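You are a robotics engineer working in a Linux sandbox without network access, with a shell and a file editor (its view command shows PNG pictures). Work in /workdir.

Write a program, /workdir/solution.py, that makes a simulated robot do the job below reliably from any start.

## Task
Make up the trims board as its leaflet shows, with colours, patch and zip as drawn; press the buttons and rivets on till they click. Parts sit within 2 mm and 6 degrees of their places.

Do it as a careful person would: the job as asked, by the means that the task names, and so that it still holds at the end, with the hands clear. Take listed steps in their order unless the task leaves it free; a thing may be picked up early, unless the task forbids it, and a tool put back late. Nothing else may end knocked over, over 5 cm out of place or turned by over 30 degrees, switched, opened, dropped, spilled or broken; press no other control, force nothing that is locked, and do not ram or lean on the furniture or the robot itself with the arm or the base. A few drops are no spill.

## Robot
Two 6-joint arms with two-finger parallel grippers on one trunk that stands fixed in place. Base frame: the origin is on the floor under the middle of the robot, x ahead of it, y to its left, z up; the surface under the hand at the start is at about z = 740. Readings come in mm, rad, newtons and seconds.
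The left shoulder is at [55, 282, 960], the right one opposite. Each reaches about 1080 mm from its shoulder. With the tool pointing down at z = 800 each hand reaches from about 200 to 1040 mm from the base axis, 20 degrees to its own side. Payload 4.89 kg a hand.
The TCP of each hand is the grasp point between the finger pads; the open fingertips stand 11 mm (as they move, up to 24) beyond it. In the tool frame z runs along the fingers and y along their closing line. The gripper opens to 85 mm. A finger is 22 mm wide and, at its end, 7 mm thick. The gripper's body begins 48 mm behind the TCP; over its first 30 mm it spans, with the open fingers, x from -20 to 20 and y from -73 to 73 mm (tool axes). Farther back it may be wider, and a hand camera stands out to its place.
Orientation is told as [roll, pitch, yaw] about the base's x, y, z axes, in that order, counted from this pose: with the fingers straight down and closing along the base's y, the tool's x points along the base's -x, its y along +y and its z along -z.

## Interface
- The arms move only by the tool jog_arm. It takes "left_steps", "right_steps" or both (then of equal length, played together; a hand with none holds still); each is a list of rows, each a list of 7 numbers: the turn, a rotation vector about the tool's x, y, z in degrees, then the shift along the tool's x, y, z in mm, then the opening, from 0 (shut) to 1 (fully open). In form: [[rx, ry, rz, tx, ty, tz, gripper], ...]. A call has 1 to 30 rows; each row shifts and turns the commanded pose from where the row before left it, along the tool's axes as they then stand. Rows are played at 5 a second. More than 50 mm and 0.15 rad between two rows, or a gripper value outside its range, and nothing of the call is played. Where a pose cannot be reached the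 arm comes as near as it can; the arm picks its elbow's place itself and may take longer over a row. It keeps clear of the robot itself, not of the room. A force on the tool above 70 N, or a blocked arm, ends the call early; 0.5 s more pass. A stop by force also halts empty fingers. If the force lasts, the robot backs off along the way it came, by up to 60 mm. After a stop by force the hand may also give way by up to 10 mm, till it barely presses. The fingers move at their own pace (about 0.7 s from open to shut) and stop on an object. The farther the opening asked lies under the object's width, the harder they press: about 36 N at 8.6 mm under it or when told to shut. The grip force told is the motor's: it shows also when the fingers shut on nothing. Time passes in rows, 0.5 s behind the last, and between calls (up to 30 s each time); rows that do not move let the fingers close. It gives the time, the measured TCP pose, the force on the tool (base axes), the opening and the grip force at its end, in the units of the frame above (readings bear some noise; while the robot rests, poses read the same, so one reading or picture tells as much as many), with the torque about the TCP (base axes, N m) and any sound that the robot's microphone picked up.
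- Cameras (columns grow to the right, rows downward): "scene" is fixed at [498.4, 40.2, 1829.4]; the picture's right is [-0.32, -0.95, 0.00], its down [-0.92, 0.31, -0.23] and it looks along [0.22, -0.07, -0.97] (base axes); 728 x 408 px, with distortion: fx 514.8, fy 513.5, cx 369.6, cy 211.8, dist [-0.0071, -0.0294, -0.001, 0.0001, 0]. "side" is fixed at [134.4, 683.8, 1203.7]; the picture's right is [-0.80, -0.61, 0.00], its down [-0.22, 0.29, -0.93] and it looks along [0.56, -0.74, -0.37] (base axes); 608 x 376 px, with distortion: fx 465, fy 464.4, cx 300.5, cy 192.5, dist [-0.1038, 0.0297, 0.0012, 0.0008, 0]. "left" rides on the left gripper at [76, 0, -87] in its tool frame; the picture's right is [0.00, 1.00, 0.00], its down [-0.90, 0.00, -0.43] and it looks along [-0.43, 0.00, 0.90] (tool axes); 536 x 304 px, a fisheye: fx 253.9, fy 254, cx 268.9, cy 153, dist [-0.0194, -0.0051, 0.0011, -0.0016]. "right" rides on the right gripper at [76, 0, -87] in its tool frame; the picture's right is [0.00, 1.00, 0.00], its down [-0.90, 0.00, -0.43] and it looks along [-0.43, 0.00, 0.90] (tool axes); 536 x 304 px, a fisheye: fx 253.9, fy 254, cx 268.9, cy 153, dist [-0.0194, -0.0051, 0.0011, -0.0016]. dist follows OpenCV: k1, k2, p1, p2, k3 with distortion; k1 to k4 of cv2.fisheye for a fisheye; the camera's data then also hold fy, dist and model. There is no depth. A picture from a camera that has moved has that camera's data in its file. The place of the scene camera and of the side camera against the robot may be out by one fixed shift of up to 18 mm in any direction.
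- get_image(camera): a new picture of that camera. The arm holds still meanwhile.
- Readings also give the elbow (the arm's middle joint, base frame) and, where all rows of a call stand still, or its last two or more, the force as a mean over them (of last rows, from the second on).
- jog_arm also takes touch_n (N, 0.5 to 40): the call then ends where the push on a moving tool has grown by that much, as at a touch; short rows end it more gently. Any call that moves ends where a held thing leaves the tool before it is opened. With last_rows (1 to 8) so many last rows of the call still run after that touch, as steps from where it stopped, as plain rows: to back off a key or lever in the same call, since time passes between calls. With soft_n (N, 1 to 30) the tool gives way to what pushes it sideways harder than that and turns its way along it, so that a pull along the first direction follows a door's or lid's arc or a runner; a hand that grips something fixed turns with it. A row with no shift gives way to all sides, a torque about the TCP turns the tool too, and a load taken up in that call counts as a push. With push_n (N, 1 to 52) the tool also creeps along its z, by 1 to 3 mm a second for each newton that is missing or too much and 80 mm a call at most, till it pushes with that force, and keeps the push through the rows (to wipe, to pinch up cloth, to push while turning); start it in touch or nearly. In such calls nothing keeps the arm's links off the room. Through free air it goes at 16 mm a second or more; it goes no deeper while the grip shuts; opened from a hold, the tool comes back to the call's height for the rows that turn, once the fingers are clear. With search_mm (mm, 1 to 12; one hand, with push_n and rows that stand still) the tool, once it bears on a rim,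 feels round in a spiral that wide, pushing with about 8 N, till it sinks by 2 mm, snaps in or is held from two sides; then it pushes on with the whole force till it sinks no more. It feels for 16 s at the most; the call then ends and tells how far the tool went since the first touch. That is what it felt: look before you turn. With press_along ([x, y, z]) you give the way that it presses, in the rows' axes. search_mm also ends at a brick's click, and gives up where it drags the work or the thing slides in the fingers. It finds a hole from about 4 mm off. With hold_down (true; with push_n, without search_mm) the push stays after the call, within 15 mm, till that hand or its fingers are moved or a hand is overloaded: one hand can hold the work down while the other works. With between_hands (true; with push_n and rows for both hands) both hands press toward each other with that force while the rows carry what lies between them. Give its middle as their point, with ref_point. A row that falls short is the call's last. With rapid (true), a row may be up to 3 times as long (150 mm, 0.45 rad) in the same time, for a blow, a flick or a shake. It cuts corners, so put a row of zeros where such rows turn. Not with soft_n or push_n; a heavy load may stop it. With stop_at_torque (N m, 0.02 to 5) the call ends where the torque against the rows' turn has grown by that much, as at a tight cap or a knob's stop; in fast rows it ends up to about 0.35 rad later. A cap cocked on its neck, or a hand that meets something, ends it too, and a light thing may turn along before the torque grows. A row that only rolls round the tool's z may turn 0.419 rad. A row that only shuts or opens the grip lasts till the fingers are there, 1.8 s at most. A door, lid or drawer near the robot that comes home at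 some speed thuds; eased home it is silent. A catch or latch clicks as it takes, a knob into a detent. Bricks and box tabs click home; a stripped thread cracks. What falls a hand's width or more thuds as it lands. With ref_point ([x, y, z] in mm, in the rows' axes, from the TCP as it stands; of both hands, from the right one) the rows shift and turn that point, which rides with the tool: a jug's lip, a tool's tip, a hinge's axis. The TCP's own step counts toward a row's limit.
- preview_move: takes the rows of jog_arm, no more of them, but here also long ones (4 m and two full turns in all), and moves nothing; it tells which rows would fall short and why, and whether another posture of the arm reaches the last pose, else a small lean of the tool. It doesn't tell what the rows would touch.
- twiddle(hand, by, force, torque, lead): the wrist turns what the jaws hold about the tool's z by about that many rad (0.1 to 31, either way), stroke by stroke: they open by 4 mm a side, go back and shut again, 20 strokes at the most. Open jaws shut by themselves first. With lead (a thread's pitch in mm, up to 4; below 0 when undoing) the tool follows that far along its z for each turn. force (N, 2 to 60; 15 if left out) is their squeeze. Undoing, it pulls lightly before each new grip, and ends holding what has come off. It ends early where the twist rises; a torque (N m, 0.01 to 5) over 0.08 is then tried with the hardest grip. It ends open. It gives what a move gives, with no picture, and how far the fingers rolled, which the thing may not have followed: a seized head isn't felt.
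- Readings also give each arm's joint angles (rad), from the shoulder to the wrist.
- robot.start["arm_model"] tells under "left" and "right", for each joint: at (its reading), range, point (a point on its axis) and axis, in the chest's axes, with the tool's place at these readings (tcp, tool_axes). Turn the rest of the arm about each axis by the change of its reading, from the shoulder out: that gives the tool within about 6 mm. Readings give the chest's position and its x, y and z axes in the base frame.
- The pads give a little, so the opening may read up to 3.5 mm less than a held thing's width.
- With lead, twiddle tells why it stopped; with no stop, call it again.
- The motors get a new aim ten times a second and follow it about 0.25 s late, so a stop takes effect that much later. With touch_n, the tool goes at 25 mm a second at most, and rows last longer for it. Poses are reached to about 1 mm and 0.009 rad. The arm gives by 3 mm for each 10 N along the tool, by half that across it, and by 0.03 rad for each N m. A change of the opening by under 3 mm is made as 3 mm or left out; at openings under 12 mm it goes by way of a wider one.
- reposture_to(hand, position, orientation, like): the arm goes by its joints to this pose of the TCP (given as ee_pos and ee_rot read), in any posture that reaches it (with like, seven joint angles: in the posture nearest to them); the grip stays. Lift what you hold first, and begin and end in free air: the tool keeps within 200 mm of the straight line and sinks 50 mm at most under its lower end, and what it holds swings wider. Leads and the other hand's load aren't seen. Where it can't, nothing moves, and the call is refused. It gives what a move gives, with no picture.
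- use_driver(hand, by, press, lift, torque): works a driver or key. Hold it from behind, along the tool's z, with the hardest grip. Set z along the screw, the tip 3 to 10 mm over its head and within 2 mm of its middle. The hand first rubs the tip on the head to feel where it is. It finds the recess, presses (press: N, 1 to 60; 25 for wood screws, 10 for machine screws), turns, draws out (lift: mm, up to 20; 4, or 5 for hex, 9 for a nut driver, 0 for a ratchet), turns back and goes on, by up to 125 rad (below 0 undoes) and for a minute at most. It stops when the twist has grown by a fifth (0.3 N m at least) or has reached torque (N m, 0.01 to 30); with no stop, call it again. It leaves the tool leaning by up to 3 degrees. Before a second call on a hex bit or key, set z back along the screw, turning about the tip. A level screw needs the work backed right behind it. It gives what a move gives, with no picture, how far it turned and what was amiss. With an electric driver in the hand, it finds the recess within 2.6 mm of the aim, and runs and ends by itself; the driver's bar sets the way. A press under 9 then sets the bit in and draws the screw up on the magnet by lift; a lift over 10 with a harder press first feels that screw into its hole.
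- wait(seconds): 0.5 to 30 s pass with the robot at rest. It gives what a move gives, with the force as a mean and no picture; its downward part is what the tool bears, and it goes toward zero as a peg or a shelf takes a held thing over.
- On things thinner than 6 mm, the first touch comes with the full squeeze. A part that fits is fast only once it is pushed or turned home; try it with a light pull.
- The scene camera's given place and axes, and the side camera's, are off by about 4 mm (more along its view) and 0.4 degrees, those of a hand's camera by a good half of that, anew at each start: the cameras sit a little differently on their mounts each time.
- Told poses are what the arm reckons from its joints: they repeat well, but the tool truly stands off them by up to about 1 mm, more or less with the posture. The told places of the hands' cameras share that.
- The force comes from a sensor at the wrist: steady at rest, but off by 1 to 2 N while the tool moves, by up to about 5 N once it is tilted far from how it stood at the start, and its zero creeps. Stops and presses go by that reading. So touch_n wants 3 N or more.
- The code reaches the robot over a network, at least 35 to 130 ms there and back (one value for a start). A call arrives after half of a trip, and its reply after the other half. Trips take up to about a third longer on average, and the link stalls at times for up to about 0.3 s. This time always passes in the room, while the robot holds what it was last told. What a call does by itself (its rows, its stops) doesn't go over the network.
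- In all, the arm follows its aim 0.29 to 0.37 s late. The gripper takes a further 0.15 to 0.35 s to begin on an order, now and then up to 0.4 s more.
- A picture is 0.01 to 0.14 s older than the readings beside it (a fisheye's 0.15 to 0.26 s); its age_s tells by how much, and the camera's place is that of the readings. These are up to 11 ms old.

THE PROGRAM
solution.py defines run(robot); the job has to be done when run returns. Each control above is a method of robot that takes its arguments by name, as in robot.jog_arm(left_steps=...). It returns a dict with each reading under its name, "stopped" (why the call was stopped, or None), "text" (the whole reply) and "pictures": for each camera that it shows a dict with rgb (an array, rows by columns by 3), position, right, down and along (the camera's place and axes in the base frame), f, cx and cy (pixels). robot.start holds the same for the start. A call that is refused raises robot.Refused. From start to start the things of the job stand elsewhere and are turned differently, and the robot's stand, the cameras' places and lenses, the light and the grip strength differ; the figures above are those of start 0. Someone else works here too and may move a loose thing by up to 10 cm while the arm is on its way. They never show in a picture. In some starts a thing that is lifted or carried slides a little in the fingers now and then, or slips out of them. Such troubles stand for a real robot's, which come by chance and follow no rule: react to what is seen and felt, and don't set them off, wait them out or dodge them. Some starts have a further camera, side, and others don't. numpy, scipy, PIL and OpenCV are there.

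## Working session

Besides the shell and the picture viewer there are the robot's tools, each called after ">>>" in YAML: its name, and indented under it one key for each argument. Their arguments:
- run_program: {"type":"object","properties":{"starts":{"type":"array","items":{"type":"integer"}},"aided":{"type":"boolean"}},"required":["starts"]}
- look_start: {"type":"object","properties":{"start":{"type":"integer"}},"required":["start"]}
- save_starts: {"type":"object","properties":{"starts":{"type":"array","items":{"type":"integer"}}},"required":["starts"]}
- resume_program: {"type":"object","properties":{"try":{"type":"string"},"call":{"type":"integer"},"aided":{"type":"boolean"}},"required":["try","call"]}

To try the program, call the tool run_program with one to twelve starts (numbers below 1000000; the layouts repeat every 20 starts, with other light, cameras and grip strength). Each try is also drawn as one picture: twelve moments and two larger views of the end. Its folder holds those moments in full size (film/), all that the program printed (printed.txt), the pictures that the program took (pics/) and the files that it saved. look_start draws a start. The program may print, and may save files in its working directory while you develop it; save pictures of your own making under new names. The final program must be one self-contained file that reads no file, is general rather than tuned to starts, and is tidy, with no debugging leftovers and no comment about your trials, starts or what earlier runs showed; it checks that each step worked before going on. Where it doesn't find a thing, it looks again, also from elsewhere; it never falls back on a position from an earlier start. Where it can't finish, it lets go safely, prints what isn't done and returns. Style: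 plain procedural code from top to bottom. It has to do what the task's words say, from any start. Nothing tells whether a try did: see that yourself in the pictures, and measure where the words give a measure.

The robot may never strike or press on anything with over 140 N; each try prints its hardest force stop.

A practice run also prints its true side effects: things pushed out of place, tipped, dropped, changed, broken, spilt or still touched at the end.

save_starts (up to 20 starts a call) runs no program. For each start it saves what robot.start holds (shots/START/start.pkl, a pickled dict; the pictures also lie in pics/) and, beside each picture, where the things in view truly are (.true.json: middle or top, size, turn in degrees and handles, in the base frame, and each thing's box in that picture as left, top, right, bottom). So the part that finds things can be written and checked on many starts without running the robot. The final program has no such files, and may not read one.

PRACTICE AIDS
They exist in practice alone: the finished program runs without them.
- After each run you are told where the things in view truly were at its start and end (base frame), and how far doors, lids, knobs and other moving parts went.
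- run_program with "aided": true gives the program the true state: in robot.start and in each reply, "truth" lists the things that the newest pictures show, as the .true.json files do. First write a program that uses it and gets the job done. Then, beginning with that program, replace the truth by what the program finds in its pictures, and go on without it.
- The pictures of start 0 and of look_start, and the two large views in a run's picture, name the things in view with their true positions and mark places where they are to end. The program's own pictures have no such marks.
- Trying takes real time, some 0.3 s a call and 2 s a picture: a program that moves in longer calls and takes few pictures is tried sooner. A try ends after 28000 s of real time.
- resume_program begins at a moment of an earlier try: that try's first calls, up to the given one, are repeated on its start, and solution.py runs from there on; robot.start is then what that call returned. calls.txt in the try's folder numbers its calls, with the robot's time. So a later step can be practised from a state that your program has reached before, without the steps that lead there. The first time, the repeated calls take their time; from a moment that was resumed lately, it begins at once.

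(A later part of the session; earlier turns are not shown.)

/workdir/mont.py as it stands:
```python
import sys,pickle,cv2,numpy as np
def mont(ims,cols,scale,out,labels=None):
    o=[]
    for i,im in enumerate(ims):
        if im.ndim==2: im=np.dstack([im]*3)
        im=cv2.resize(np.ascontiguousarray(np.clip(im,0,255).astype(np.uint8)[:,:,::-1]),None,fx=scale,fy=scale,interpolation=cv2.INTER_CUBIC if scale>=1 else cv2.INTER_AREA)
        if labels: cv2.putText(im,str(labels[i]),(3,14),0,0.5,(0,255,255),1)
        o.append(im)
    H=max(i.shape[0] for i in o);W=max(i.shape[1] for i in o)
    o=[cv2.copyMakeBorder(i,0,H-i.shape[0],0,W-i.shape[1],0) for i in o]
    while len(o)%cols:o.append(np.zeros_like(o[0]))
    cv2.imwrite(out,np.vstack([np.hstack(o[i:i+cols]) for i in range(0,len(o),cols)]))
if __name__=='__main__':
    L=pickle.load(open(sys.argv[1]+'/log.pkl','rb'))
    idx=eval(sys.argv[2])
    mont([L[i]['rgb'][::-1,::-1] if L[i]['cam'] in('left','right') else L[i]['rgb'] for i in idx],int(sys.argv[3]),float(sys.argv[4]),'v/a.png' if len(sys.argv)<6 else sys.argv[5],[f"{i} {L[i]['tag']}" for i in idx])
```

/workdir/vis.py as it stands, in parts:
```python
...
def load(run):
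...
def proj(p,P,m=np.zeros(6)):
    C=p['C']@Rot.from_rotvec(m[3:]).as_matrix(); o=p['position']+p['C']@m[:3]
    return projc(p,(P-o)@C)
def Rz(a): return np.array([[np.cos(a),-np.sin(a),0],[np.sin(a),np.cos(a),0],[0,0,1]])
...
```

>>> run_program:
  starts: [30,31,32,33,34,35,36,37,38,39,41]
  aided: true

```text
start 30: the program ran to its end; ended at 88 s after 54 calls; force stops 0; side effects: none; picture: runs/009_start30/film.png
truly, at the start (base frame, mm): trims board middle [598.0, 40.0, 761.0], turned -2.0 degrees; sample spool middle [535.0, -265.0, 755.0], turned 95.0 degrees; sample spool middle [708.0, -203.0, 775.0], turned -111.0 degrees; sample spool middle [605.0, -124.0, 755.0], turned 173.0 degrees; waist patch middle [579.0, 246.0, 758.0], turned -91.0 degrees; zip card middle [641.0, -266.0, 761.0], turned -96.0 degrees; tack button middle [674.0, 269.0, 761.0], turned -91.0 degrees; tack button middle [677.0, 369.0, 761.0], turned -91.0 degrees; tack button middle [673.0, 219.0, 761.0], turned -91.0 degrees; tack button middle [675.0, 319.0, 761.0], turned -91.0 degrees; patch rivet middle [582.0, 371.0, 759.0], turned -91.0 degrees; patch rivet middle [581.0, 326.0, 759.0], turned -91.0 degrees; button board middle [620.0, 295.0, 749.0], turned -91.0 degrees; spool board middle [686.0, -271.0, 750.0], turned -96.0 degrees; trims board leaflet middle [911.0, -208.0, 873.0], turned -90.0 degrees; tension bar leaflet middle [904.0, 245.0, 873.0], turned -90.0 degrees
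truly, at the end (base frame, mm): trims board middle [598.0, 40.0, 761.0], turned -2.0 degrees; sample spool middle [535.0, -265.0, 755.0], turned 95.0 degrees; sample spool middle [708.0, -203.0, 775.0], turned -111.0 degrees; sample spool middle [605.0, -124.0, 755.0], turned 173.0 degrees; waist patch middle [579.0, 246.0, 758.0], turned -91.0 degrees; zip card middle [641.0, -266.0, 761.0], turned -96.0 degrees; tack button middle [674.0, 269.0, 761.0], turned -91.0 degrees; tack button middle [677.0, 369.0, 761.0], turned -91.0 degrees; tack button middle [673.0, 219.0, 761.0], turned -91.0 degrees; tack button middle [675.0, 319.0, 761.0], turned -91.0 degrees; patch rivet middle [582.0, 371.0, 759.0], turned -91.0 degrees; patch rivet middle [581.0, 326.0, 759.0], turned -91.0 degrees; trims board leaflet middle [911.0, -208.0, 873.0], turned -90.0 degrees; spool board middle [686.0, -271.0, 750.0], turned -96.0 degrees; button board middle [620.0, 295.0, 749.0], turned -91.0 degrees; topstitch cone middle [1110.0, -350.0, 798.0], turned -90.0 degrees

start 31: the program ran to its end; ended at 84 s after 54 calls; force stops 0; side effects: none; picture: runs/009_start31/film.png
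truly, at the start (base frame, mm): trims board middle [693.0, 31.0, 761.0], turned -112.0 degrees; sample spool middle [583.0, -273.0, 755.0], turned -90.0 degrees; sample spool middle [586.0, -167.0, 755.0], turned -94.0 degrees; sample spool middle [820.0, -356.0, 775.0], turned -162.0 degrees; waist patch middle [646.0, 287.0, 758.0], turned -89.0 degrees; zip card middle [687.0, -271.0, 761.0], turned -87.0 degrees; tack button middle [740.0, 313.0, 761.0], turned -89.0 degrees; tack button middle [739.0, 413.0, 761.0], turned -89.0 degrees; tack button middle [741.0, 263.0, 761.0], turned -89.0 degrees; tack button middle [739.0, 363.0, 761.0], turned -89.0 degrees; patch rivet middle [644.0, 412.0, 759.0], turned -89.0 degrees; patch rivet middle [644.0, 367.0, 759.0], turned -89.0 degrees; button board middle [685.0, 337.0, 749.0], turned -89.0 degrees; tension bar leaflet middle [954.0, 245.0, 873.0], turned -90.0 degrees; spool board middle [732.0, -268.0, 750.0], turned -87.0 degrees
truly, at the end (base frame, mm): trims board middle [693.0, 31.0, 761.0], turned -112.0 degrees; sample spool middle [583.0, -273.0, 755.0], turned -90.0 degrees; sample spool middle [586.0, -167.0, 755.0], turned -94.0 degrees; sample spool middle [820.0, -356.0, 775.0], turned -162.0 degrees; waist patch middle [646.0, 287.0, 758.0], turned -89.0 degrees; zip card middle [687.0, -271.0, 761.0], turned -87.0 degrees; tack button middle [740.0, 313.0, 761.0], turned -89.0 degrees; tack button middle [739.0, 413.0, 761.0], turned -89.0 degrees; tack button middle [741.0, 263.0, 761.0], turned -89.0 degrees; tack button middle [739.0, 363.0, 761.0], turned -89.0 degrees; patch rivet middle [644.0, 412.0, 759.0], turned -89.0 degrees; patch rivet middle [644.0, 367.0, 759.0], turned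 -89.0 degrees; trims board leaflet middle [954.0, -195.0, 873.0], turned -90.0 degrees; spool board middle [732.0, -268.0, 750.0], turned -87.0 degrees; button board middle [685.0, 337.0, 749.0], turned -89.0 degrees; topstitch cone middle [1160.0, -245.0, 798.0], turned -90.0 degrees

start 32: the program ran to its end; ended at 87 s after 54 calls; force stops 0; side effects: none; picture: runs/009_start32/film.png
truly, at the start (base frame, mm): trims board middle [806.0, -17.0, 761.0], turned 87.0 degrees; sample spool middle [921.0, -430.0, 755.0], turned 6.0 degrees; sample spool middle [861.0, -214.0, 775.0], turned -84.0 degrees; sample spool middle [726.0, -296.0, 775.0], turned 83.0 degrees; waist patch middle [722.0, 221.0, 758.0], turned -101.0 degrees; zip card middle [773.0, -289.0, 761.0], turned -84.0 degrees; tack button middle [820.0, 226.0, 761.0], turned -101.0 degrees; tack button middle [840.0, 324.0, 761.0], turned -101.0 degrees; tack button middle [810.0, 177.0, 761.0], turned -101.0 degrees; tack button middle [830.0, 275.0, 761.0], turned -101.0 degrees; patch rivet middle [747.0, 343.0, 759.0], turned -101.0 degrees; patch rivet middle [738.0, 299.0, 759.0], turned -101.0 degrees; button board middle [771.0, 262.0, 749.0], turned -101.0 degrees; spool board middle [818.0, -284.0, 750.0], turned -84.0 degrees
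truly, at the end (base frame, mm): trims board middle [806.0, -17.0, 761.0], turned 87.0 degrees; sample spool middle [921.0, -430.0, 755.0], turned 6.0 degrees; sample spool middle [861.0, -214.0, 775.0], turned -84.0 degrees; sample spool middle [726.0, -296.0, 775.0], turned 83.0 degrees; waist patch middle [722.0, 221.0, 758.0], turned -101.0 degrees; zip card middle [773.0, -289.0, 761.0], turned -84.0 degrees; tack button middle [820.0, 226.0, 761.0], turned -101.0 degrees; tack button middle [840.0, 324.0, 761.0], turned -101.0 degrees; tack button middle [810.0, 177.0, 761.0], turned -101.0 degrees; tack button middle [830.0, 275.0, 761.0], turned -101.0 degrees; patch rivet middle [747.0, 343.0, 759.0], turned -101.0 degrees; patch rivet middle [738.0, 299.0, 759.0], turned -101.0 degrees; trims board leaflet middle [1051.0, -245.0, 873.0], turned -90.0 degrees; spool board middle [818.0, -284.0, 750.0], turned -84.0 degrees; button board middle [771.0, 262.0, 749.0], turned -101.0 degrees; topstitch cone middle [1260.0, -190.0, 798.0], turned -90.0 degrees

start 33: the program ran to its end; ended at 85 s after 54 calls; force stops 0; side effects: none; picture: runs/009_start33/film.png
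truly, at the start (base frame, mm): trims board middle [562.0, 74.0, 761.0], turned -23.0 degrees; sample spool middle [701.0, -313.0, 775.0], turned 164.0 degrees; sample spool middle [623.0, -111.0, 755.0], turned 3.0 degrees; sample spool middle [569.0, -129.0, 767.0], turned -25.0 degrees; waist patch middle [615.0, 300.0, 758.0], turned -84.0 degrees; zip card middle [568.0, -254.0, 761.0], turned -88.0 degrees; tack button middle [707.0, 335.0, 761.0], turned -84.0 degrees; tack button middle [696.0, 434.0, 761.0], turned -84.0 degrees; tack button middle [712.0, 285.0, 761.0], turned -84.0 degrees; tack button middle [702.0, 384.0, 761.0], turned -84.0 degrees; patch rivet middle [602.0, 424.0, 759.0], turned -84.0 degrees; patch rivet middle [607.0, 379.0, 759.0], turned -84.0 degrees; button board middle [650.0, 354.0, 749.0], turned -84.0 degrees; spool board middle [613.0, -252.0, 750.0], turned -88.0 degrees; tension bar leaflet middle [904.0, 295.0, 873.0], turned -90.0 degrees; trims board leaflet middle [909.0, -150.0, 873.0], turned -91.0 degrees
truly, at the end (base frame, mm): trims board middle [562.0, 74.0, 761.0], turned -23.0 degrees; sample spool middle [701.0, -313.0, 775.0], turned 164.0 degrees; sample spool middle [623.0, -111.0, 755.0], turned 3.0 degrees; sample spool middle [569.0, -129.0, 767.0], turned -25.0 degrees; waist patch middle [615.0, 300.0, 758.0], turned -84.0 degrees; zip card middle [568.0, -254.0, 761.0], turned -88.0 degrees; tack button middle [707.0, 335.0, 761.0], turned -84.0 degrees; tack button middle [696.0, 434.0, 761.0], turned -84.0 degrees; tack button middle [712.0, 285.0, 761.0], turned -84.0 degrees; tack button middle [702.0, 384.0, 761.0], turned -84.0 degrees; patch rivet middle [602.0, 424.0, 759.0], turned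 -84.0 degrees; patch rivet middle [607.0, 379.0, 759.0], turned -84.0 degrees; trims board leaflet middle [909.0, -150.0, 873.0], turned -91.0 degrees; spool board middle [613.0, -252.0, 750.0], turned -88.0 degrees; button board middle [650.0, 354.0, 749.0], turned -84.0 degrees; topstitch cone middle [1110.0, -90.0, 798.0], turned -90.0 degrees

start 34: the program ran to its end; ended at 85 s after 54 calls; force stops 0; side effects: none; picture: runs/009_start34/film.png
truly, at the start (base frame, mm): trims board middle [677.0, -30.0, 761.0], turned -178.0 degrees; sample spool middle [824.0, -338.0, 775.0], turned 175.0 degrees; sample spool middle [636.0, -165.0, 755.0], turned -178.0 degrees; sample spool middle [766.0, -450.0, 755.0], turned 9.0 degrees; waist patch middle [666.0, 207.0, 758.0], turned -98.0 degrees; zip card middle [685.0, -300.0, 761.0], turned -90.0 degrees; tack button middle [764.0, 218.0, 761.0], turned -98.0 degrees; tack button middle [778.0, 317.0, 761.0], turned -98.0 degrees; tack button middle [756.0, 168.0, 761.0], turned -98.0 degrees; tack button middle [771.0, 267.0, 761.0], turned -98.0 degrees; patch rivet middle [684.0, 331.0, 759.0], turned -98.0 degrees; patch rivet middle [678.0, 286.0, 759.0], turned -98.0 degrees; spool board middle [730.0, -300.0, 750.0], turned -90.0 degrees; button board middle [713.0, 251.0, 749.0], turned -98.0 degrees; trims board leaflet middle [954.0, -245.0, 873.0], turned -90.0 degrees; tension bar leaflet middle [954.0, 195.0, 873.0], turned -90.0 degrees
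truly, at the end (base frame, mm): trims board middle [677.0, -30.0, 761.0], turned -178.0 degrees; sample spool middle [824.0, -338.0, 775.0], turned 175.0 degrees; sample spool middle [636.0, -165.0, 755.0], turned -178.0 degrees; sample spool middle [766.0, -450.0, 755.0], turned 9.0 degrees; waist patch middle [666.0, 207.0, 758.0], turned -98.0 degrees; zip card middle [685.0, -300.0, 761.0], turned -90.0 degrees; tack button middle [764.0, 218.0, 761.0], turned -98.0 degrees; tack button middle [778.0, 317.0, 761.0], turned -98.0 degrees; tack button middle [756.0, 168.0, 761.0], turned -98.0 degrees; tack button middle [771.0, 267.0, 761.0], turned -98.0 degrees; patch rivet middle [684.0, 331.0, 759.0], turned -98.0 degrees; patch rivet middle [678.0, 286.0, 759.0], turned -98.0 degrees; trims board leaflet middle [954.0, -245.0, 873.0], turned -90.0 degrees; spool board middle [730.0, -300.0, 750.0], turned -90.0 degrees; button board middle [713.0, 251.0, 749.0], turned -98.0 degrees; topstitch cone middle [1160.0, -295.0, 798.0], turned -90.0 degrees

start 35: the program ran to its end; ended at 87 s after 54 calls; force stops 0; side effects: none; picture: runs/009_start35/film.png
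truly, at the start (base frame, mm): trims board middle [727.0, -65.0, 761.0], turned 170.0 degrees; sample spool middle [838.0, -441.0, 775.0], turned 135.0 degrees; sample spool middle [752.0, -203.0, 755.0], turned -172.0 degrees; sample spool middle [645.0, -371.0, 755.0], turned -85.0 degrees; waist patch middle [730.0, 139.0, 758.0], turned -94.0 degrees; zip card middle [735.0, -350.0, 761.0], turned -90.0 degrees; tack button middle [826.0, 158.0, 761.0], turned -94.0 degrees; tack button middle [833.0, 258.0, 761.0], turned -94.0 degrees; tack button middle [823.0, 108.0, 761.0], turned -94.0 degrees; tack button middle [830.0, 208.0, 761.0], turned -94.0 degrees; patch rivet middle [739.0, 264.0, 759.0], turned -94.0 degrees; patch rivet middle [735.0, 219.0, 759.0], turned -94.0 degrees; spool board middle [780.0, -350.0, 750.0], turned -90.0 degrees; trims board leaflet middle [996.0, -301.0, 873.0], turned -91.0 degrees; button board middle [773.0, 187.0, 749.0], turned -94.0 degrees
truly, at the end (base frame, mm): trims board middle [727.0, -65.0, 761.0], turned 170.0 degrees; sample spool middle [838.0, -441.0, 775.0], turned 135.0 degrees; sample spool middle [752.0, -203.0, 755.0], turned -172.0 degrees; sample spool middle [645.0, -371.0, 755.0], turned -85.0 degrees; waist patch middle [730.0, 139.0, 758.0], turned -94.0 degrees; zip card middle [735.0, -350.0, 761.0], turned -90.0 degrees; tack button middle [826.0, 158.0, 761.0], turned -94.0 degrees; tack button middle [833.0, 258.0, 761.0], turned -94.0 degrees; tack button middle [823.0, 108.0, 761.0], turned -94.0 degrees; tack button middle [830.0, 208.0, 761.0], turned -94.0 degrees; patch rivet middle [739.0, 264.0, 759.0], turned -94.0 degrees; patch rivet middle [735.0, 219.0, 759.0], turned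 -94.0 degrees; trims board leaflet middle [996.0, -301.0, 873.0], turned -91.0 degrees; spool board middle [780.0, -350.0, 750.0], turned -90.0 degrees; topstitch cone middle [1210.0, -345.0, 798.0], turned -90.0 degrees; topstitch cone middle [1210.0, -450.0, 798.0], turned -90.0 degrees

start 36: the program ran to its end; ended at 87 s after 54 calls; force stops 0; side effects: none; picture: runs/009_start36/film.png
truly, at the start (base frame, mm): trims board middle [660.0, -22.0, 761.0], turned -107.0 degrees; sample spool middle [587.0, -302.0, 755.0], turned -85.0 degrees; sample spool middle [733.0, -292.0, 775.0], turned -50.0 degrees; sample spool middle [820.0, -305.0, 775.0], turned 18.0 degrees; waist patch middle [665.0, 224.0, 758.0], turned -87.0 degrees; zip card middle [679.0, -306.0, 761.0], turned -85.0 degrees; tack button middle [758.0, 254.0, 761.0], turned -87.0 degrees; tack button middle [753.0, 354.0, 761.0], turned -87.0 degrees; tack button middle [761.0, 204.0, 761.0], turned -87.0 degrees; tack button middle [756.0, 304.0, 761.0], turned -87.0 degrees; patch rivet middle [658.0, 349.0, 759.0], turned -87.0 degrees; patch rivet middle [660.0, 304.0, 759.0], turned -87.0 degrees; button board middle [702.0, 276.0, 749.0], turned -87.0 degrees; spool board middle [724.0, -302.0, 750.0], turned -85.0 degrees; trims board leaflet middle [954.0, -245.0, 873.0], turned -90.0 degrees; tension bar leaflet middle [954.0, 195.0, 873.0], turned -90.0 degrees
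truly, at the end (base frame, mm): trims board middle [660.0, -22.0, 761.0], turned -107.0 degrees; sample spool middle [587.0, -302.0, 755.0], turned -85.0 degrees; sample spool middle [733.0, -292.0, 775.0], turned -50.0 degrees; sample spool middle [820.0, -305.0, 775.0], turned 18.0 degrees; waist patch middle [665.0, 224.0, 758.0], turned -87.0 degrees; zip card middle [679.0, -306.0, 761.0], turned -85.0 degrees; tack button middle [758.0, 254.0, 761.0], turned -87.0 degrees; tack button middle [753.0, 354.0, 761.0], turned -87.0 degrees; tack button middle [761.0, 204.0, 761.0], turned -87.0 degrees; tack button middle [756.0, 304.0, 761.0], turned -87.0 degrees; patch rivet middle [658.0, 349.0, 759.0], turned -87.0 degrees; patch rivet middle [660.0, 304.0, 759.0], turned -87.0 degrees; trims board leaflet middle [954.0, -245.0, 873.0], turned -90.0 degrees; spool board middle [724.0, -302.0, 750.0], turned -85.0 degrees; button board middle [702.0, 276.0, 749.0], turned -87.0 degrees; topstitch cone middle [1160.0, -295.0, 798.0], turned -90.0 degrees

start 37: the program ran to its end; ended at 90 s after 54 calls; force stops 0; side effects: none; picture: runs/009_start37/film.png
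truly, at the start (base frame, mm): trims board middle [803.0, 32.0, 761.0], turned -166.0 degrees; sample spool middle [879.0, -396.0, 755.0], turned 165.0 degrees; sample spool middle [949.0, -112.0, 755.0], turned -4.0 degrees; sample spool middle [898.0, -223.0, 775.0], turned 131.0 degrees; waist patch middle [778.0, 254.0, 758.0], turned -100.0 degrees; zip card middle [799.0, -237.0, 761.0], turned -99.0 degrees; tack button middle [876.0, 263.0, 761.0], turned -100.0 degrees; tack button middle [893.0, 361.0, 761.0], turned -100.0 degrees; tack button middle [868.0, 213.0, 761.0], turned -100.0 degrees; tack button middle [885.0, 312.0, 761.0], turned -100.0 degrees; patch rivet middle [799.0, 377.0, 759.0], turned -100.0 degrees; patch rivet middle [792.0, 332.0, 759.0], turned -100.0 degrees; button board middle [826.0, 296.0, 749.0], turned -100.0 degrees; spool board middle [844.0, -244.0, 750.0], turned -99.0 degrees
truly, at the end (base frame, mm): trims board middle [803.0, 32.0, 761.0], turned -166.0 degrees; sample spool middle [879.0, -396.0, 755.0], turned 165.0 degrees; sample spool middle [949.0, -112.0, 755.0], turned -4.0 degrees; sample spool middle [898.0, -223.0, 775.0], turned 131.0 degrees; waist patch middle [778.0, 254.0, 758.0], turned -100.0 degrees; zip card middle [799.0, -237.0, 761.0], turned -99.0 degrees; tack button middle [876.0, 263.0, 761.0], turned -100.0 degrees; tack button middle [893.0, 361.0, 761.0], turned -100.0 degrees; tack button middle [868.0, 213.0, 761.0], turned -100.0 degrees; tack button middle [885.0, 312.0, 761.0], turned -100.0 degrees; patch rivet middle [799.0, 377.0, 759.0], turned -100.0 degrees; patch rivet middle [792.0, 332.0, 759.0], turned -100.0 degrees; trims board leaflet middle [1104.0, -195.0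, 873.0], turned -90.0 degrees; spool board middle [844.0, -244.0, 750.0], turned -99.0 degrees; topstitch cone middle [1310.0, -245.0, 798.0], turned -90.0 degrees; topstitch cone middle [1310.0, -350.0, 798.0], turned -90.0 degrees

start 38: the program ran to its end; ended at 84 s after 54 calls; force stops 0; side effects: none; picture: runs/009_start38/film.png
truly, at the start (base frame, mm): trims board middle [649.0, -64.0, 761.0], turned -99.0 degrees; sample spool middle [591.0, -364.0, 755.0], turned 96.0 degrees; sample spool middle [772.0, -223.0, 755.0], turned -175.0 degrees; sample spool middle [770.0, -460.0, 775.0], turned 76.0 degrees; waist patch middle [625.0, 161.0, 758.0], turned -97.0 degrees; zip card middle [682.0, -370.0, 761.0], turned -87.0 degrees; tack button middle [723.0, 174.0, 761.0], turned -97.0 degrees; tack button middle [735.0, 273.0, 761.0], turned -97.0 degrees; tack button middle [716.0, 124.0, 761.0], turned -97.0 degrees; tack button middle [729.0, 224.0, 761.0], turned -97.0 degrees; patch rivet middle [640.0, 285.0, 759.0], turned -97.0 degrees; patch rivet middle [635.0, 240.0, 759.0], turned -97.0 degrees; button board middle [671.0, 206.0, 749.0], turned -97.0 degrees; spool board middle [726.0, -368.0, 750.0], turned -87.0 degrees; tension bar leaflet middle [954.0, 145.0, 873.0], turned -90.0 degrees
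truly, at the end (base frame, mm): trims board middle [649.0, -64.0, 761.0], turned -99.0 degrees; sample spool middle [591.0, -364.0, 755.0], turned 96.0 degrees; sample spool middle [772.0, -223.0, 755.0], turned -175.0 degrees; sample spool middle [770.0, -460.0, 775.0], turned 76.0 degrees; waist patch middle [625.0, 161.0, 758.0], turned -97.0 degrees; zip card middle [682.0, -370.0, 761.0], turned -87.0 degrees; tack button middle [723.0, 174.0, 761.0], turned -97.0 degrees; tack button middle [735.0, 273.0, 761.0], turned -97.0 degrees; tack button middle [716.0, 124.0, 761.0], turned -97.0 degrees; tack button middle [729.0, 224.0, 761.0], turned -97.0 degrees; patch rivet middle [640.0, 285.0, 759.0], turned -97.0 degrees; patch rivet middle [635.0, 240.0, 759.0], turned -97.0 degrees; trims board leaflet middle [954.0, -314.0, 873.0], turned -90.0 degrees; spool board middle [726.0, -368.0, 750.0], turned -87.0 degrees; button board middle [671.0, 206.0, 749.0], turned -97.0 degrees; topstitch cone middle [1160.0, -345.0, 798.0], turned -90.0 degrees

start 39: the program ran to its end; ended at 83 s after 54 calls; force stops 0; side effects: none; picture: runs/009_start39/film.png
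truly, at the start (base frame, mm): trims board middle [670.0, -35.0, 761.0], turned 87.0 degrees; sample spool middle [586.0, -351.0, 755.0], turned -86.0 degrees; sample spool middle [585.0, -232.0, 755.0], turned -95.0 degrees; sample spool middle [781.0, -305.0, 775.0], turned -93.0 degrees; waist patch middle [661.0, 205.0, 758.0], turned -71.0 degrees; zip card middle [686.0, -301.0, 761.0], turned -93.0 degrees; tack button middle [743.0, 259.0, 761.0], turned -71.0 degrees; tack button middle [711.0, 354.0, 761.0], turned -71.0 degrees; tack button middle [759.0, 212.0, 761.0], turned -71.0 degrees; tack button middle [727.0, 307.0, 761.0], turned -71.0 degrees; patch rivet middle [621.0, 324.0, 759.0], turned -71.0 degrees; patch rivet middle [636.0, 281.0, 759.0], turned -71.0 degrees; spool board middle [731.0, -303.0, 750.0], turned -93.0 degrees; button board middle [683.0, 266.0, 749.0], turned -71.0 degrees; trims board leaflet middle [961.0, -266.0, 873.0], turned -90.0 degrees
truly, at the end (base frame, mm): trims board middle [670.0, -35.0, 761.0], turned 87.0 degrees; sample spool middle [586.0, -351.0, 755.0], turned -86.0 degrees; sample spool middle [585.0, -232.0, 755.0], turned -95.0 degrees; sample spool middle [781.0, -305.0, 775.0], turned -93.0 degrees; waist patch middle [661.0, 205.0, 758.0], turned -71.0 degrees; zip card middle [686.0, -301.0, 761.0], turned -93.0 degrees; tack button middle [743.0, 259.0, 761.0], turned -71.0 degrees; tack button middle [711.0, 354.0, 761.0], turned -71.0 degrees; tack button middle [759.0, 212.0, 761.0], turned -71.0 degrees; tack button middle [727.0, 307.0, 761.0], turned -71.0 degrees; patch rivet middle [621.0, 324.0, 759.0], turned -71.0 degrees; patch rivet middle [636.0, 281.0, 759.0], turned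 -71.0 degrees; trims board leaflet middle [961.0, -266.0, 873.0], turned -90.0 degrees; spool board middle [731.0, -303.0, 750.0], turned -93.0 degrees; button board middle [683.0, 266.0, 749.0], turned -71.0 degrees; topstitch cone middle [1160.0, -295.0, 798.0], turned -90.0 degrees

start 41: the program ran to its end; ended at 86 s after 54 calls; force stops 0; side effects: none; picture: runs/009_start41/film.png
truly, at the start (base frame, mm): trims board middle [800.0, -133.0, 761.0], turned 152.0 degrees; sample spool middle [899.0, -493.0, 775.0], turned 139.0 degrees; sample spool middle [941.0, -368.0, 775.0], turned 141.0 degrees; sample spool middle [782.0, -450.0, 775.0], turned 46.0 degrees; waist patch middle [831.0, 107.0, 758.0], turned -91.0 degrees; zip card middle [832.0, -412.0, 761.0], turned -88.0 degrees; tack button middle [926.0, 130.0, 761.0], turned -91.0 degrees; tack button middle [928.0, 230.0, 761.0], turned -91.0 degrees; tack button middle [925.0, 80.0, 761.0], turned -91.0 degrees; tack button middle [927.0, 180.0, 761.0], turned -91.0 degrees; patch rivet middle [833.0, 232.0, 759.0], turned -91.0 degrees; patch rivet middle [832.0, 187.0, 759.0], turned -91.0 degrees; button board middle [872.0, 156.0, 749.0], turned -91.0 degrees; spool board middle [877.0, -411.0, 750.0], turned -88.0 degrees
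truly, at the end (base frame, mm): trims board middle [800.0, -133.0, 761.0], turned 152.0 degrees; sample spool middle [899.0, -493.0, 775.0], turned 139.0 degrees; sample spool middle [941.0, -368.0, 775.0], turned 141.0 degrees; sample spool middle [782.0, -450.0, 775.0], turned 46.0 degrees; waist patch middle [831.0, 107.0, 758.0], turned -91.0 degrees; zip card middle [832.0, -412.0, 761.0], turned -88.0 degrees; tack button middle [926.0, 130.0, 761.0], turned -91.0 degrees; tack button middle [928.0, 230.0, 761.0], turned -91.0 degrees; tack button middle [925.0, 80.0, 761.0], turned -91.0 degrees; tack button middle [927.0, 180.0, 761.0], turned -91.0 degrees; patch rivet middle [833.0, 232.0, 759.0], turned -91.0 degrees; patch rivet middle [832.0, 187.0, 759.0], turned -91.0 degrees; trims board leaflet middle [1112.0, -355.0, 873.0], turned -91.0 degrees; spool board middle [877.0, -411.0, 750.0], turned -88.0 degrees; topstitch cone middle [1310.0, -395.0, 798.0], turned -90.0 degrees; topstitch cone middle [1310.0, -290.0, 798.0], turned -90.0 degrees
```

```bash
cd /workdir; rm -f v/a.png; cat > t.py <<'E'
from vis import *
import glob,os
ims=[];lb=[]
for d in sorted(glob.glob('runs/00[89]_*')):
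    if not os.path.exists(d+'/log.pkl'):continue
    L=load(d[5:]);p=L[-1];t=[t for t in p['truth'] if t['name']=='trims board leaflet'][0]
    u,v=np.meshgrid(np.arange(-100,210,.6),np.arange(95,15,-.6))
    P=np.stack([-96+v*.46,-u,v*.888-133],-1)@Rz(np.radians(t['yaw']+90)).T+t['centre'];uv=proj(p,P).astype(np.float32)
    im=cv2.remap(p['rgb'],uv[...,0],uv[...,1],cv2.INTER_CUBIC).astype(float);ims.append(im*250/np.percentile(im.reshape(-1,3),80,0));lb.append(d[-2:])
mont(ims,3,1,'v/a.png',lb)
E
python3 t.py
```

```text
(no output)
```

View /workdir/v/a.png

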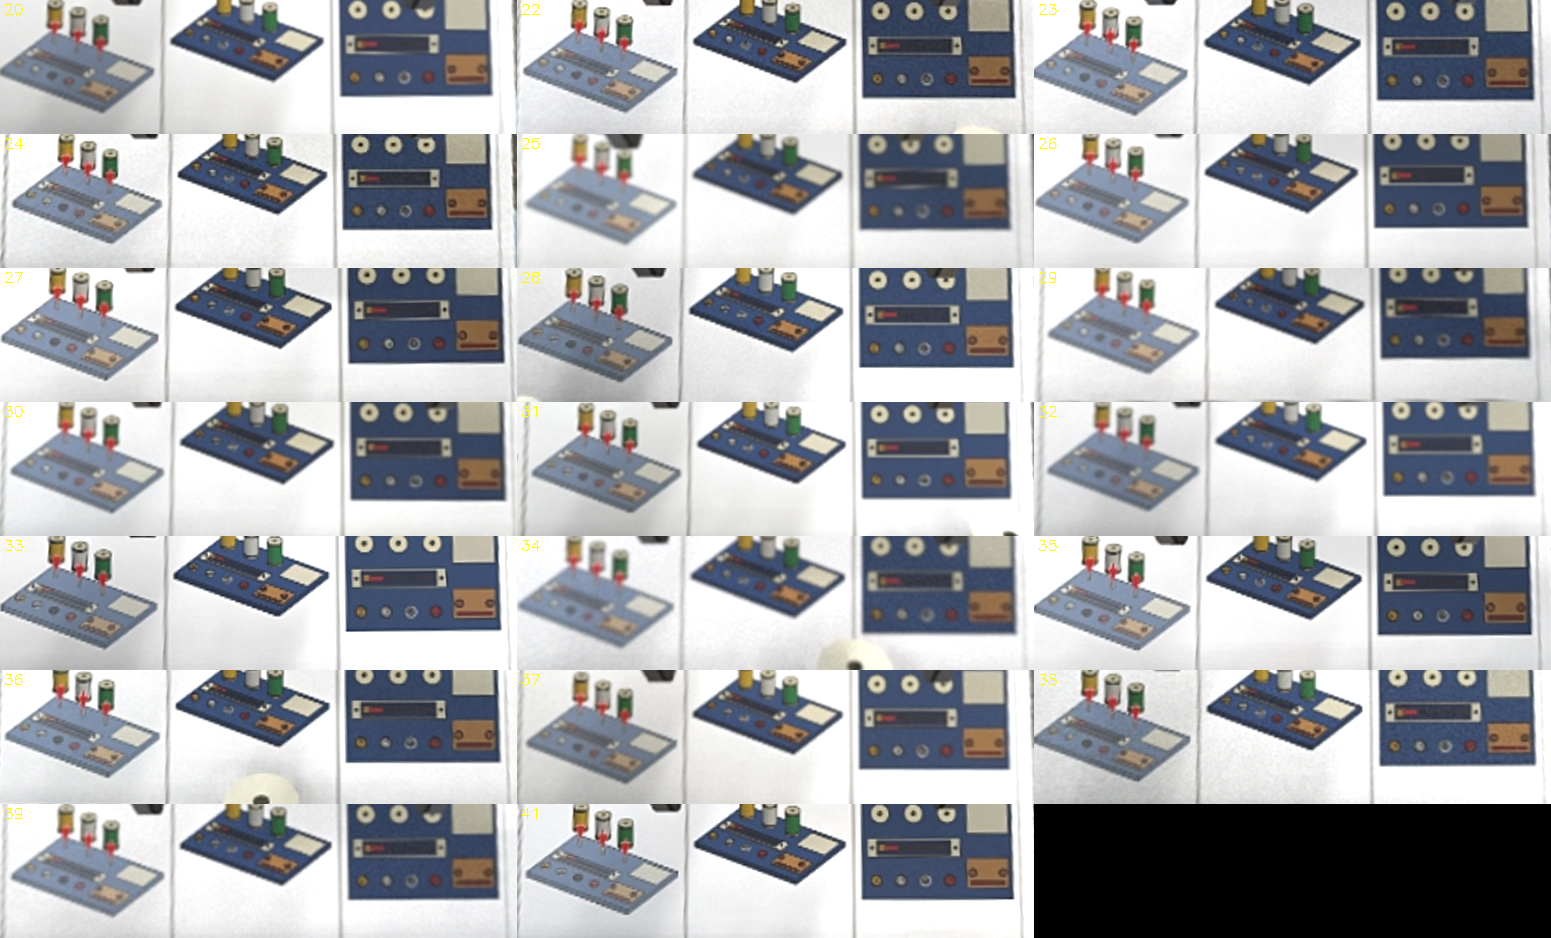

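```bash
cd /workdir && ls && cat xlib.py && cat x1.py && cat vis.py && cat mont.py && cat truth.py
```

```text
ba.pkl
ba.py
ba2.py
ba3.pkl
ba3.py
ba3d.pkl
mont.py
pics
runs
shots
solution.py
start0
t.py
truth.py
v
vis.py
x1.py
xlib.py
import numpy as np, cv2, pickle, time, re
from scipy.spatial.transform import Rotation as Rot
np.set_printoptions(suppress=True,precision=2,linewidth=200)
R0=np.diag([-1.,1.,-1.])
def rpy(r,p,y): return Rot.from_euler('xyz',[r,p,y]).as_matrix()@R0
def ori(yaw,pitch=0): return rpy(0,np.radians(pitch),np.radians(yaw))
def Rz(a): return Rot.from_euler('z',a,degrees=True).as_matrix()
def tip(g): return np.interp(g,[0,13,21,34,47,59,72,85],[23.6,24,24,22.8,21.2,19.1,15.7,10.6])
S={};LOG=[]
def init(robot):
    S['robot']=robot; S['r']=robot.start; S['g']={h:min(1,robot.start[h+'_finger_gap']/85) for h in('left','right')}
    S['cmd']={h:pose(h) for h in S['g']}; S['yp']={h:np.degrees(robot.start[h+'_ee_rot'])[[2,1]] for h in S['g']}
def upd(r):
    if 'left_ee_pos' in r: S['r']=r
    t=[l for l in r['text'].split('\n') if not re.match('(t:|left_|right_|chest|left joints|right joints|taken|stops so)',l)]
    if t: print('      ',[x[:110] for x in t])
    return r
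def pose(h): return np.array(S['r'][h+'_ee_pos'],float), rpy(*S['r'][h+'_ee_rot'])
def move(h,p,yaw=None,pitch=0,gap=None,step=40,settle=3,**kw):
    p0,Ra=S['cmd'][h];p=np.array(p,float);a=S['yp'][h];b=a if yaw is None else np.array([yaw,pitch],float)
    if gap is not None:S['g'][h]=gap/85
    n=max(1,int(np.ceil(max(np.linalg.norm(p-p0)/step,np.linalg.norm(a-b)/7.5))));rows=[];q=p0
    for i in range(1,n+1):
        Rb=ori(*(a+(b-a)*i/n));rows.append([*map(float,[*np.degrees(Rot.from_matrix(Ra.T@Rb).as_rotvec()),*(Ra.T@(p-p0)/n),S['g'][h]])]);Ra=Rb
    rows+=[[0,0,0,0,0,0,S['g'][h]]]*settle
    S['cmd'][h]=(p,Ra);S['yp'][h]=b
    for i in range(0,len(rows),30):
        r=upd(S['robot'].jog_arm(**{h+'_steps':rows[i:i+30]},**kw))
        if r['stopped']:
            if 'line' in r['stopped']:
                d=(p-p0)/np.linalg.norm(p-p0);S['cmd'][h]=(p0+d*((pose(h)[0]-p0)@d),Ra)
            else: S['cmd'][h]=pose(h)
            break
    return r
def show(h,tag):
    r=S['r'];p,R=pose(h);print(tag,'tipz %.2f'%(p[2]-tip(r[h+'_finger_gap'])),'err',p-S['cmd'][h][0],'F',r[h+'_wrist_force'],'M',r[h+'_moment'],'gap',r[h+'_finger_gap'],r[h+'_grip_force'])
def grip(h,gap):
    move(h,S['cmd'][h][0],gap=gap,settle=1); show(h,f'grip {gap}')
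def snap(c,tag=''):
    r=upd(S['robot'].get_image(camera=c))
    p=dict(r['pictures'][c]); p['cam']=c; p['tag']=tag; p['read']={k:v for k,v in S['r'].items() if k!='pictures'};p['truth']=r.get('truth')
    LOG.append(p); return p
def save(): pickle.dump(LOG,open('log.pkl','wb'))
def near(h,p,R=880):
    b=np.array([60,420 if h=='left' else -420]);d=np.array(p[:2])-b
    return [*(b+d*min(1,R/np.linalg.norm(d))),p[2]]
def run(robot):
    init(robot)
    T={}
    def note(tr):
        for t in tr or []:
            if not any(k[0]==t['name'] and np.linalg.norm(np.subtract(k[1],t['centre']))<3 for k in T): T[(t['name'],tuple(t['centre']))]=t
    note(robot.start['truth'])
    for h,s in (('left',1),('right',-1)):
        p=pose(h)[0];move(h,[p[0]-30,p[1],1045],0,settle=0)
        for x in (760,540):
            move(h,[x,250*s,1045],0,0); note(snap(h,'survey')['truth'])
        move(h,[500,400*s,1000],0,settle=0)
    get=lambda n:[t for t in T.values() if t['name']==n]
    B=np.array(get('trims board')[0]['centre'])
    for h,s in (('left',1),('right',-1)):
        for yaw,z,d in ((-90,860,10),(0,900,30),(90,860,10)):
            move(h,near(h,[*(B-Rz(yaw)@[d,0,0])[:2],z]),yaw); snap(h,'board')
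        c=get('button board' if s>0 else 'spool board')[0]['centre']
        move(h,near(h,[c[0]-25,c[1],900]),0); snap(h,'mid')
        for n in (('waist patch','tack button','patch rivet') if s>0 else ('zip card','sample spool')):
            for t in get(n):
                yaw=t['yaw'] if n in('waist patch','zip card') else 0
                move(h,near(h,[*t['centre'][:2],820 if s>0 else 865],900),yaw,gap={'waist patch':64,'tack button':34,'patch rivet':28}.get(n,46)); snap(h,n)
        move(h,[550,400*s,1000],0,gap=85,settle=0)
    c=get('trims board leaflet')
    c=c[0]['centre'] if c else [get('spool board')[0]['centre'][0]+215,get('spool board')[0]['centre'][1]+50]
    move('right',[c[0]-135,c[1]-70,885],0,-25); snap('right','leaflet')
    save()
import pickle,re,json,numpy as np,cv2
from scipy.spatial.transform import Rotation as Rot
from scipy.optimize import least_squares
from scipy.ndimage import map_coordinates
from mont import mont
np.set_printoptions(suppress=True,linewidth=200,precision=3)
R0=np.diag([-1.,1.,-1.])
def rpy(r,p,y): return Rot.from_euler('xyz',[r,p,y]).as_matrix()@R0
def load(run):
    L=pickle.load(open(f'/workdir/runs/{run}/log.pkl','rb'))
    for p in L:
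        p['C']=np.array([p['right'],p['down'],p['along']]).T
        u,_,vt=np.linalg.svd(p['C']);p['C']=u@vt
        h=p['cam']
        if h+'_ee_pos' in p['read']:
            g=lambda k:p['read'][h+'_'+k]
            p['t']=np.array(g('ee_pos'));p['R']=rpy(*g('ee_rot'));p['gap']=g('finger_gap');p['q']=g('joint angles')
    return L
def projc(p,X):
    r=np.hypot(X[...,0],X[...,1])+1e-9; th=np.arctan2(r,X[...,2]); k=p['dist']; t2=th*th
    d=th*(1+t2*(k[0]+t2*(k[1]+t2*(k[2]+t2*k[3]))))/r
    return np.stack([p['cx']+p['f']*d*X[...,0],p['cy']+p['fy']*d*X[...,1]],-1)
def proj(p,P,m=np.zeros(6)):
    C=p['C']@Rot.from_rotvec(m[3:]).as_matrix(); o=p['position']+p['C']@m[:3]
    return projc(p,(P-o)@C)
def Rz(a): return np.array([[np.cos(a),-np.sin(a),0],[np.sin(a),np.cos(a),0],[0,0,1]])
def ortho(p,c,yaw,w,h,res,m=np.zeros(6)):
    xs=np.arange(-w/2,w/2+1e-6,res);ys=np.arange(h/2,-h/2-1e-6,-res)
    X,Y=np.meshgrid(xs,ys);P=np.stack([X,Y,0*X],-1)@Rz(yaw).T+c
    uv=proj(p,P,m).astype(np.float32)
    return cv2.remap(p['rgb'],uv[...,0],uv[...,1],cv2.INTER_CUBIC)
import sys,pickle,cv2,numpy as np
def mont(ims,cols,scale,out,labels=None):
    o=[]
    for i,im in enumerate(ims):
        if im.ndim==2: im=np.dstack([im]*3)
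        im=cv2.resize(np.ascontiguousarray(np.clip(im,0,255).astype(np.uint8)[:,:,::-1]),None,fx=scale,fy=scale,interpolation=cv2.INTER_CUBIC if scale>=1 else cv2.INTER_AREA)
        if labels: cv2.putText(im,str(labels[i]),(3,14),0,0.5,(0,255,255),1)
        o.append(im)
    H=max(i.shape[0] for i in o);W=max(i.shape[1] for i in o)
    o=[cv2.copyMakeBorder(i,0,H-i.shape[0],0,W-i.shape[1],0) for i in o]
    while len(o)%cols:o.append(np.zeros_like(o[0]))
    cv2.imwrite(out,np.vstack([np.hstack(o[i:i+cols]) for i in range(0,len(o),cols)]))
if __name__=='__main__':
    L=pickle.load(open(sys.argv[1]+'/log.pkl','rb'))
    idx=eval(sys.argv[2])
    mont([L[i]['rgb'][::-1,::-1] if L[i]['cam'] in('left','right') else L[i]['rgb'] for i in idx],int(sys.argv[3]),float(sys.argv[4]),'v/a.png' if len(sys.argv)<6 else sys.argv[5],[f"{i} {L[i]['tag']}" for i in idx])
import json,glob
def things(s):
    out={}
    for f in glob.glob(f'/workdir/shots/{s}/pics/*.true.json'):
        for t in json.load(open(f))['things']:
            out[(t['name'],tuple(t['centre']))]=t
    return [out[k] for k in sorted(out)]
if __name__=='__main__':
    for s in range(20):
        T=things(s)
        print(s, ' | '.join(f"{t['name'].split()[0][:5]} {int(t['centre'][0])},{int(t['centre'][1])},{int(t['centre'][2])} y{int(t['yaw'])}"+(f" T{t['tilt']}" if t['tilt'] else '') for t in T if t['name'] not in('tack button','patch rivet')), sum(t['name']=='tack button' for t in T), sum(t['name']=='patch rivet' for t in T))
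```

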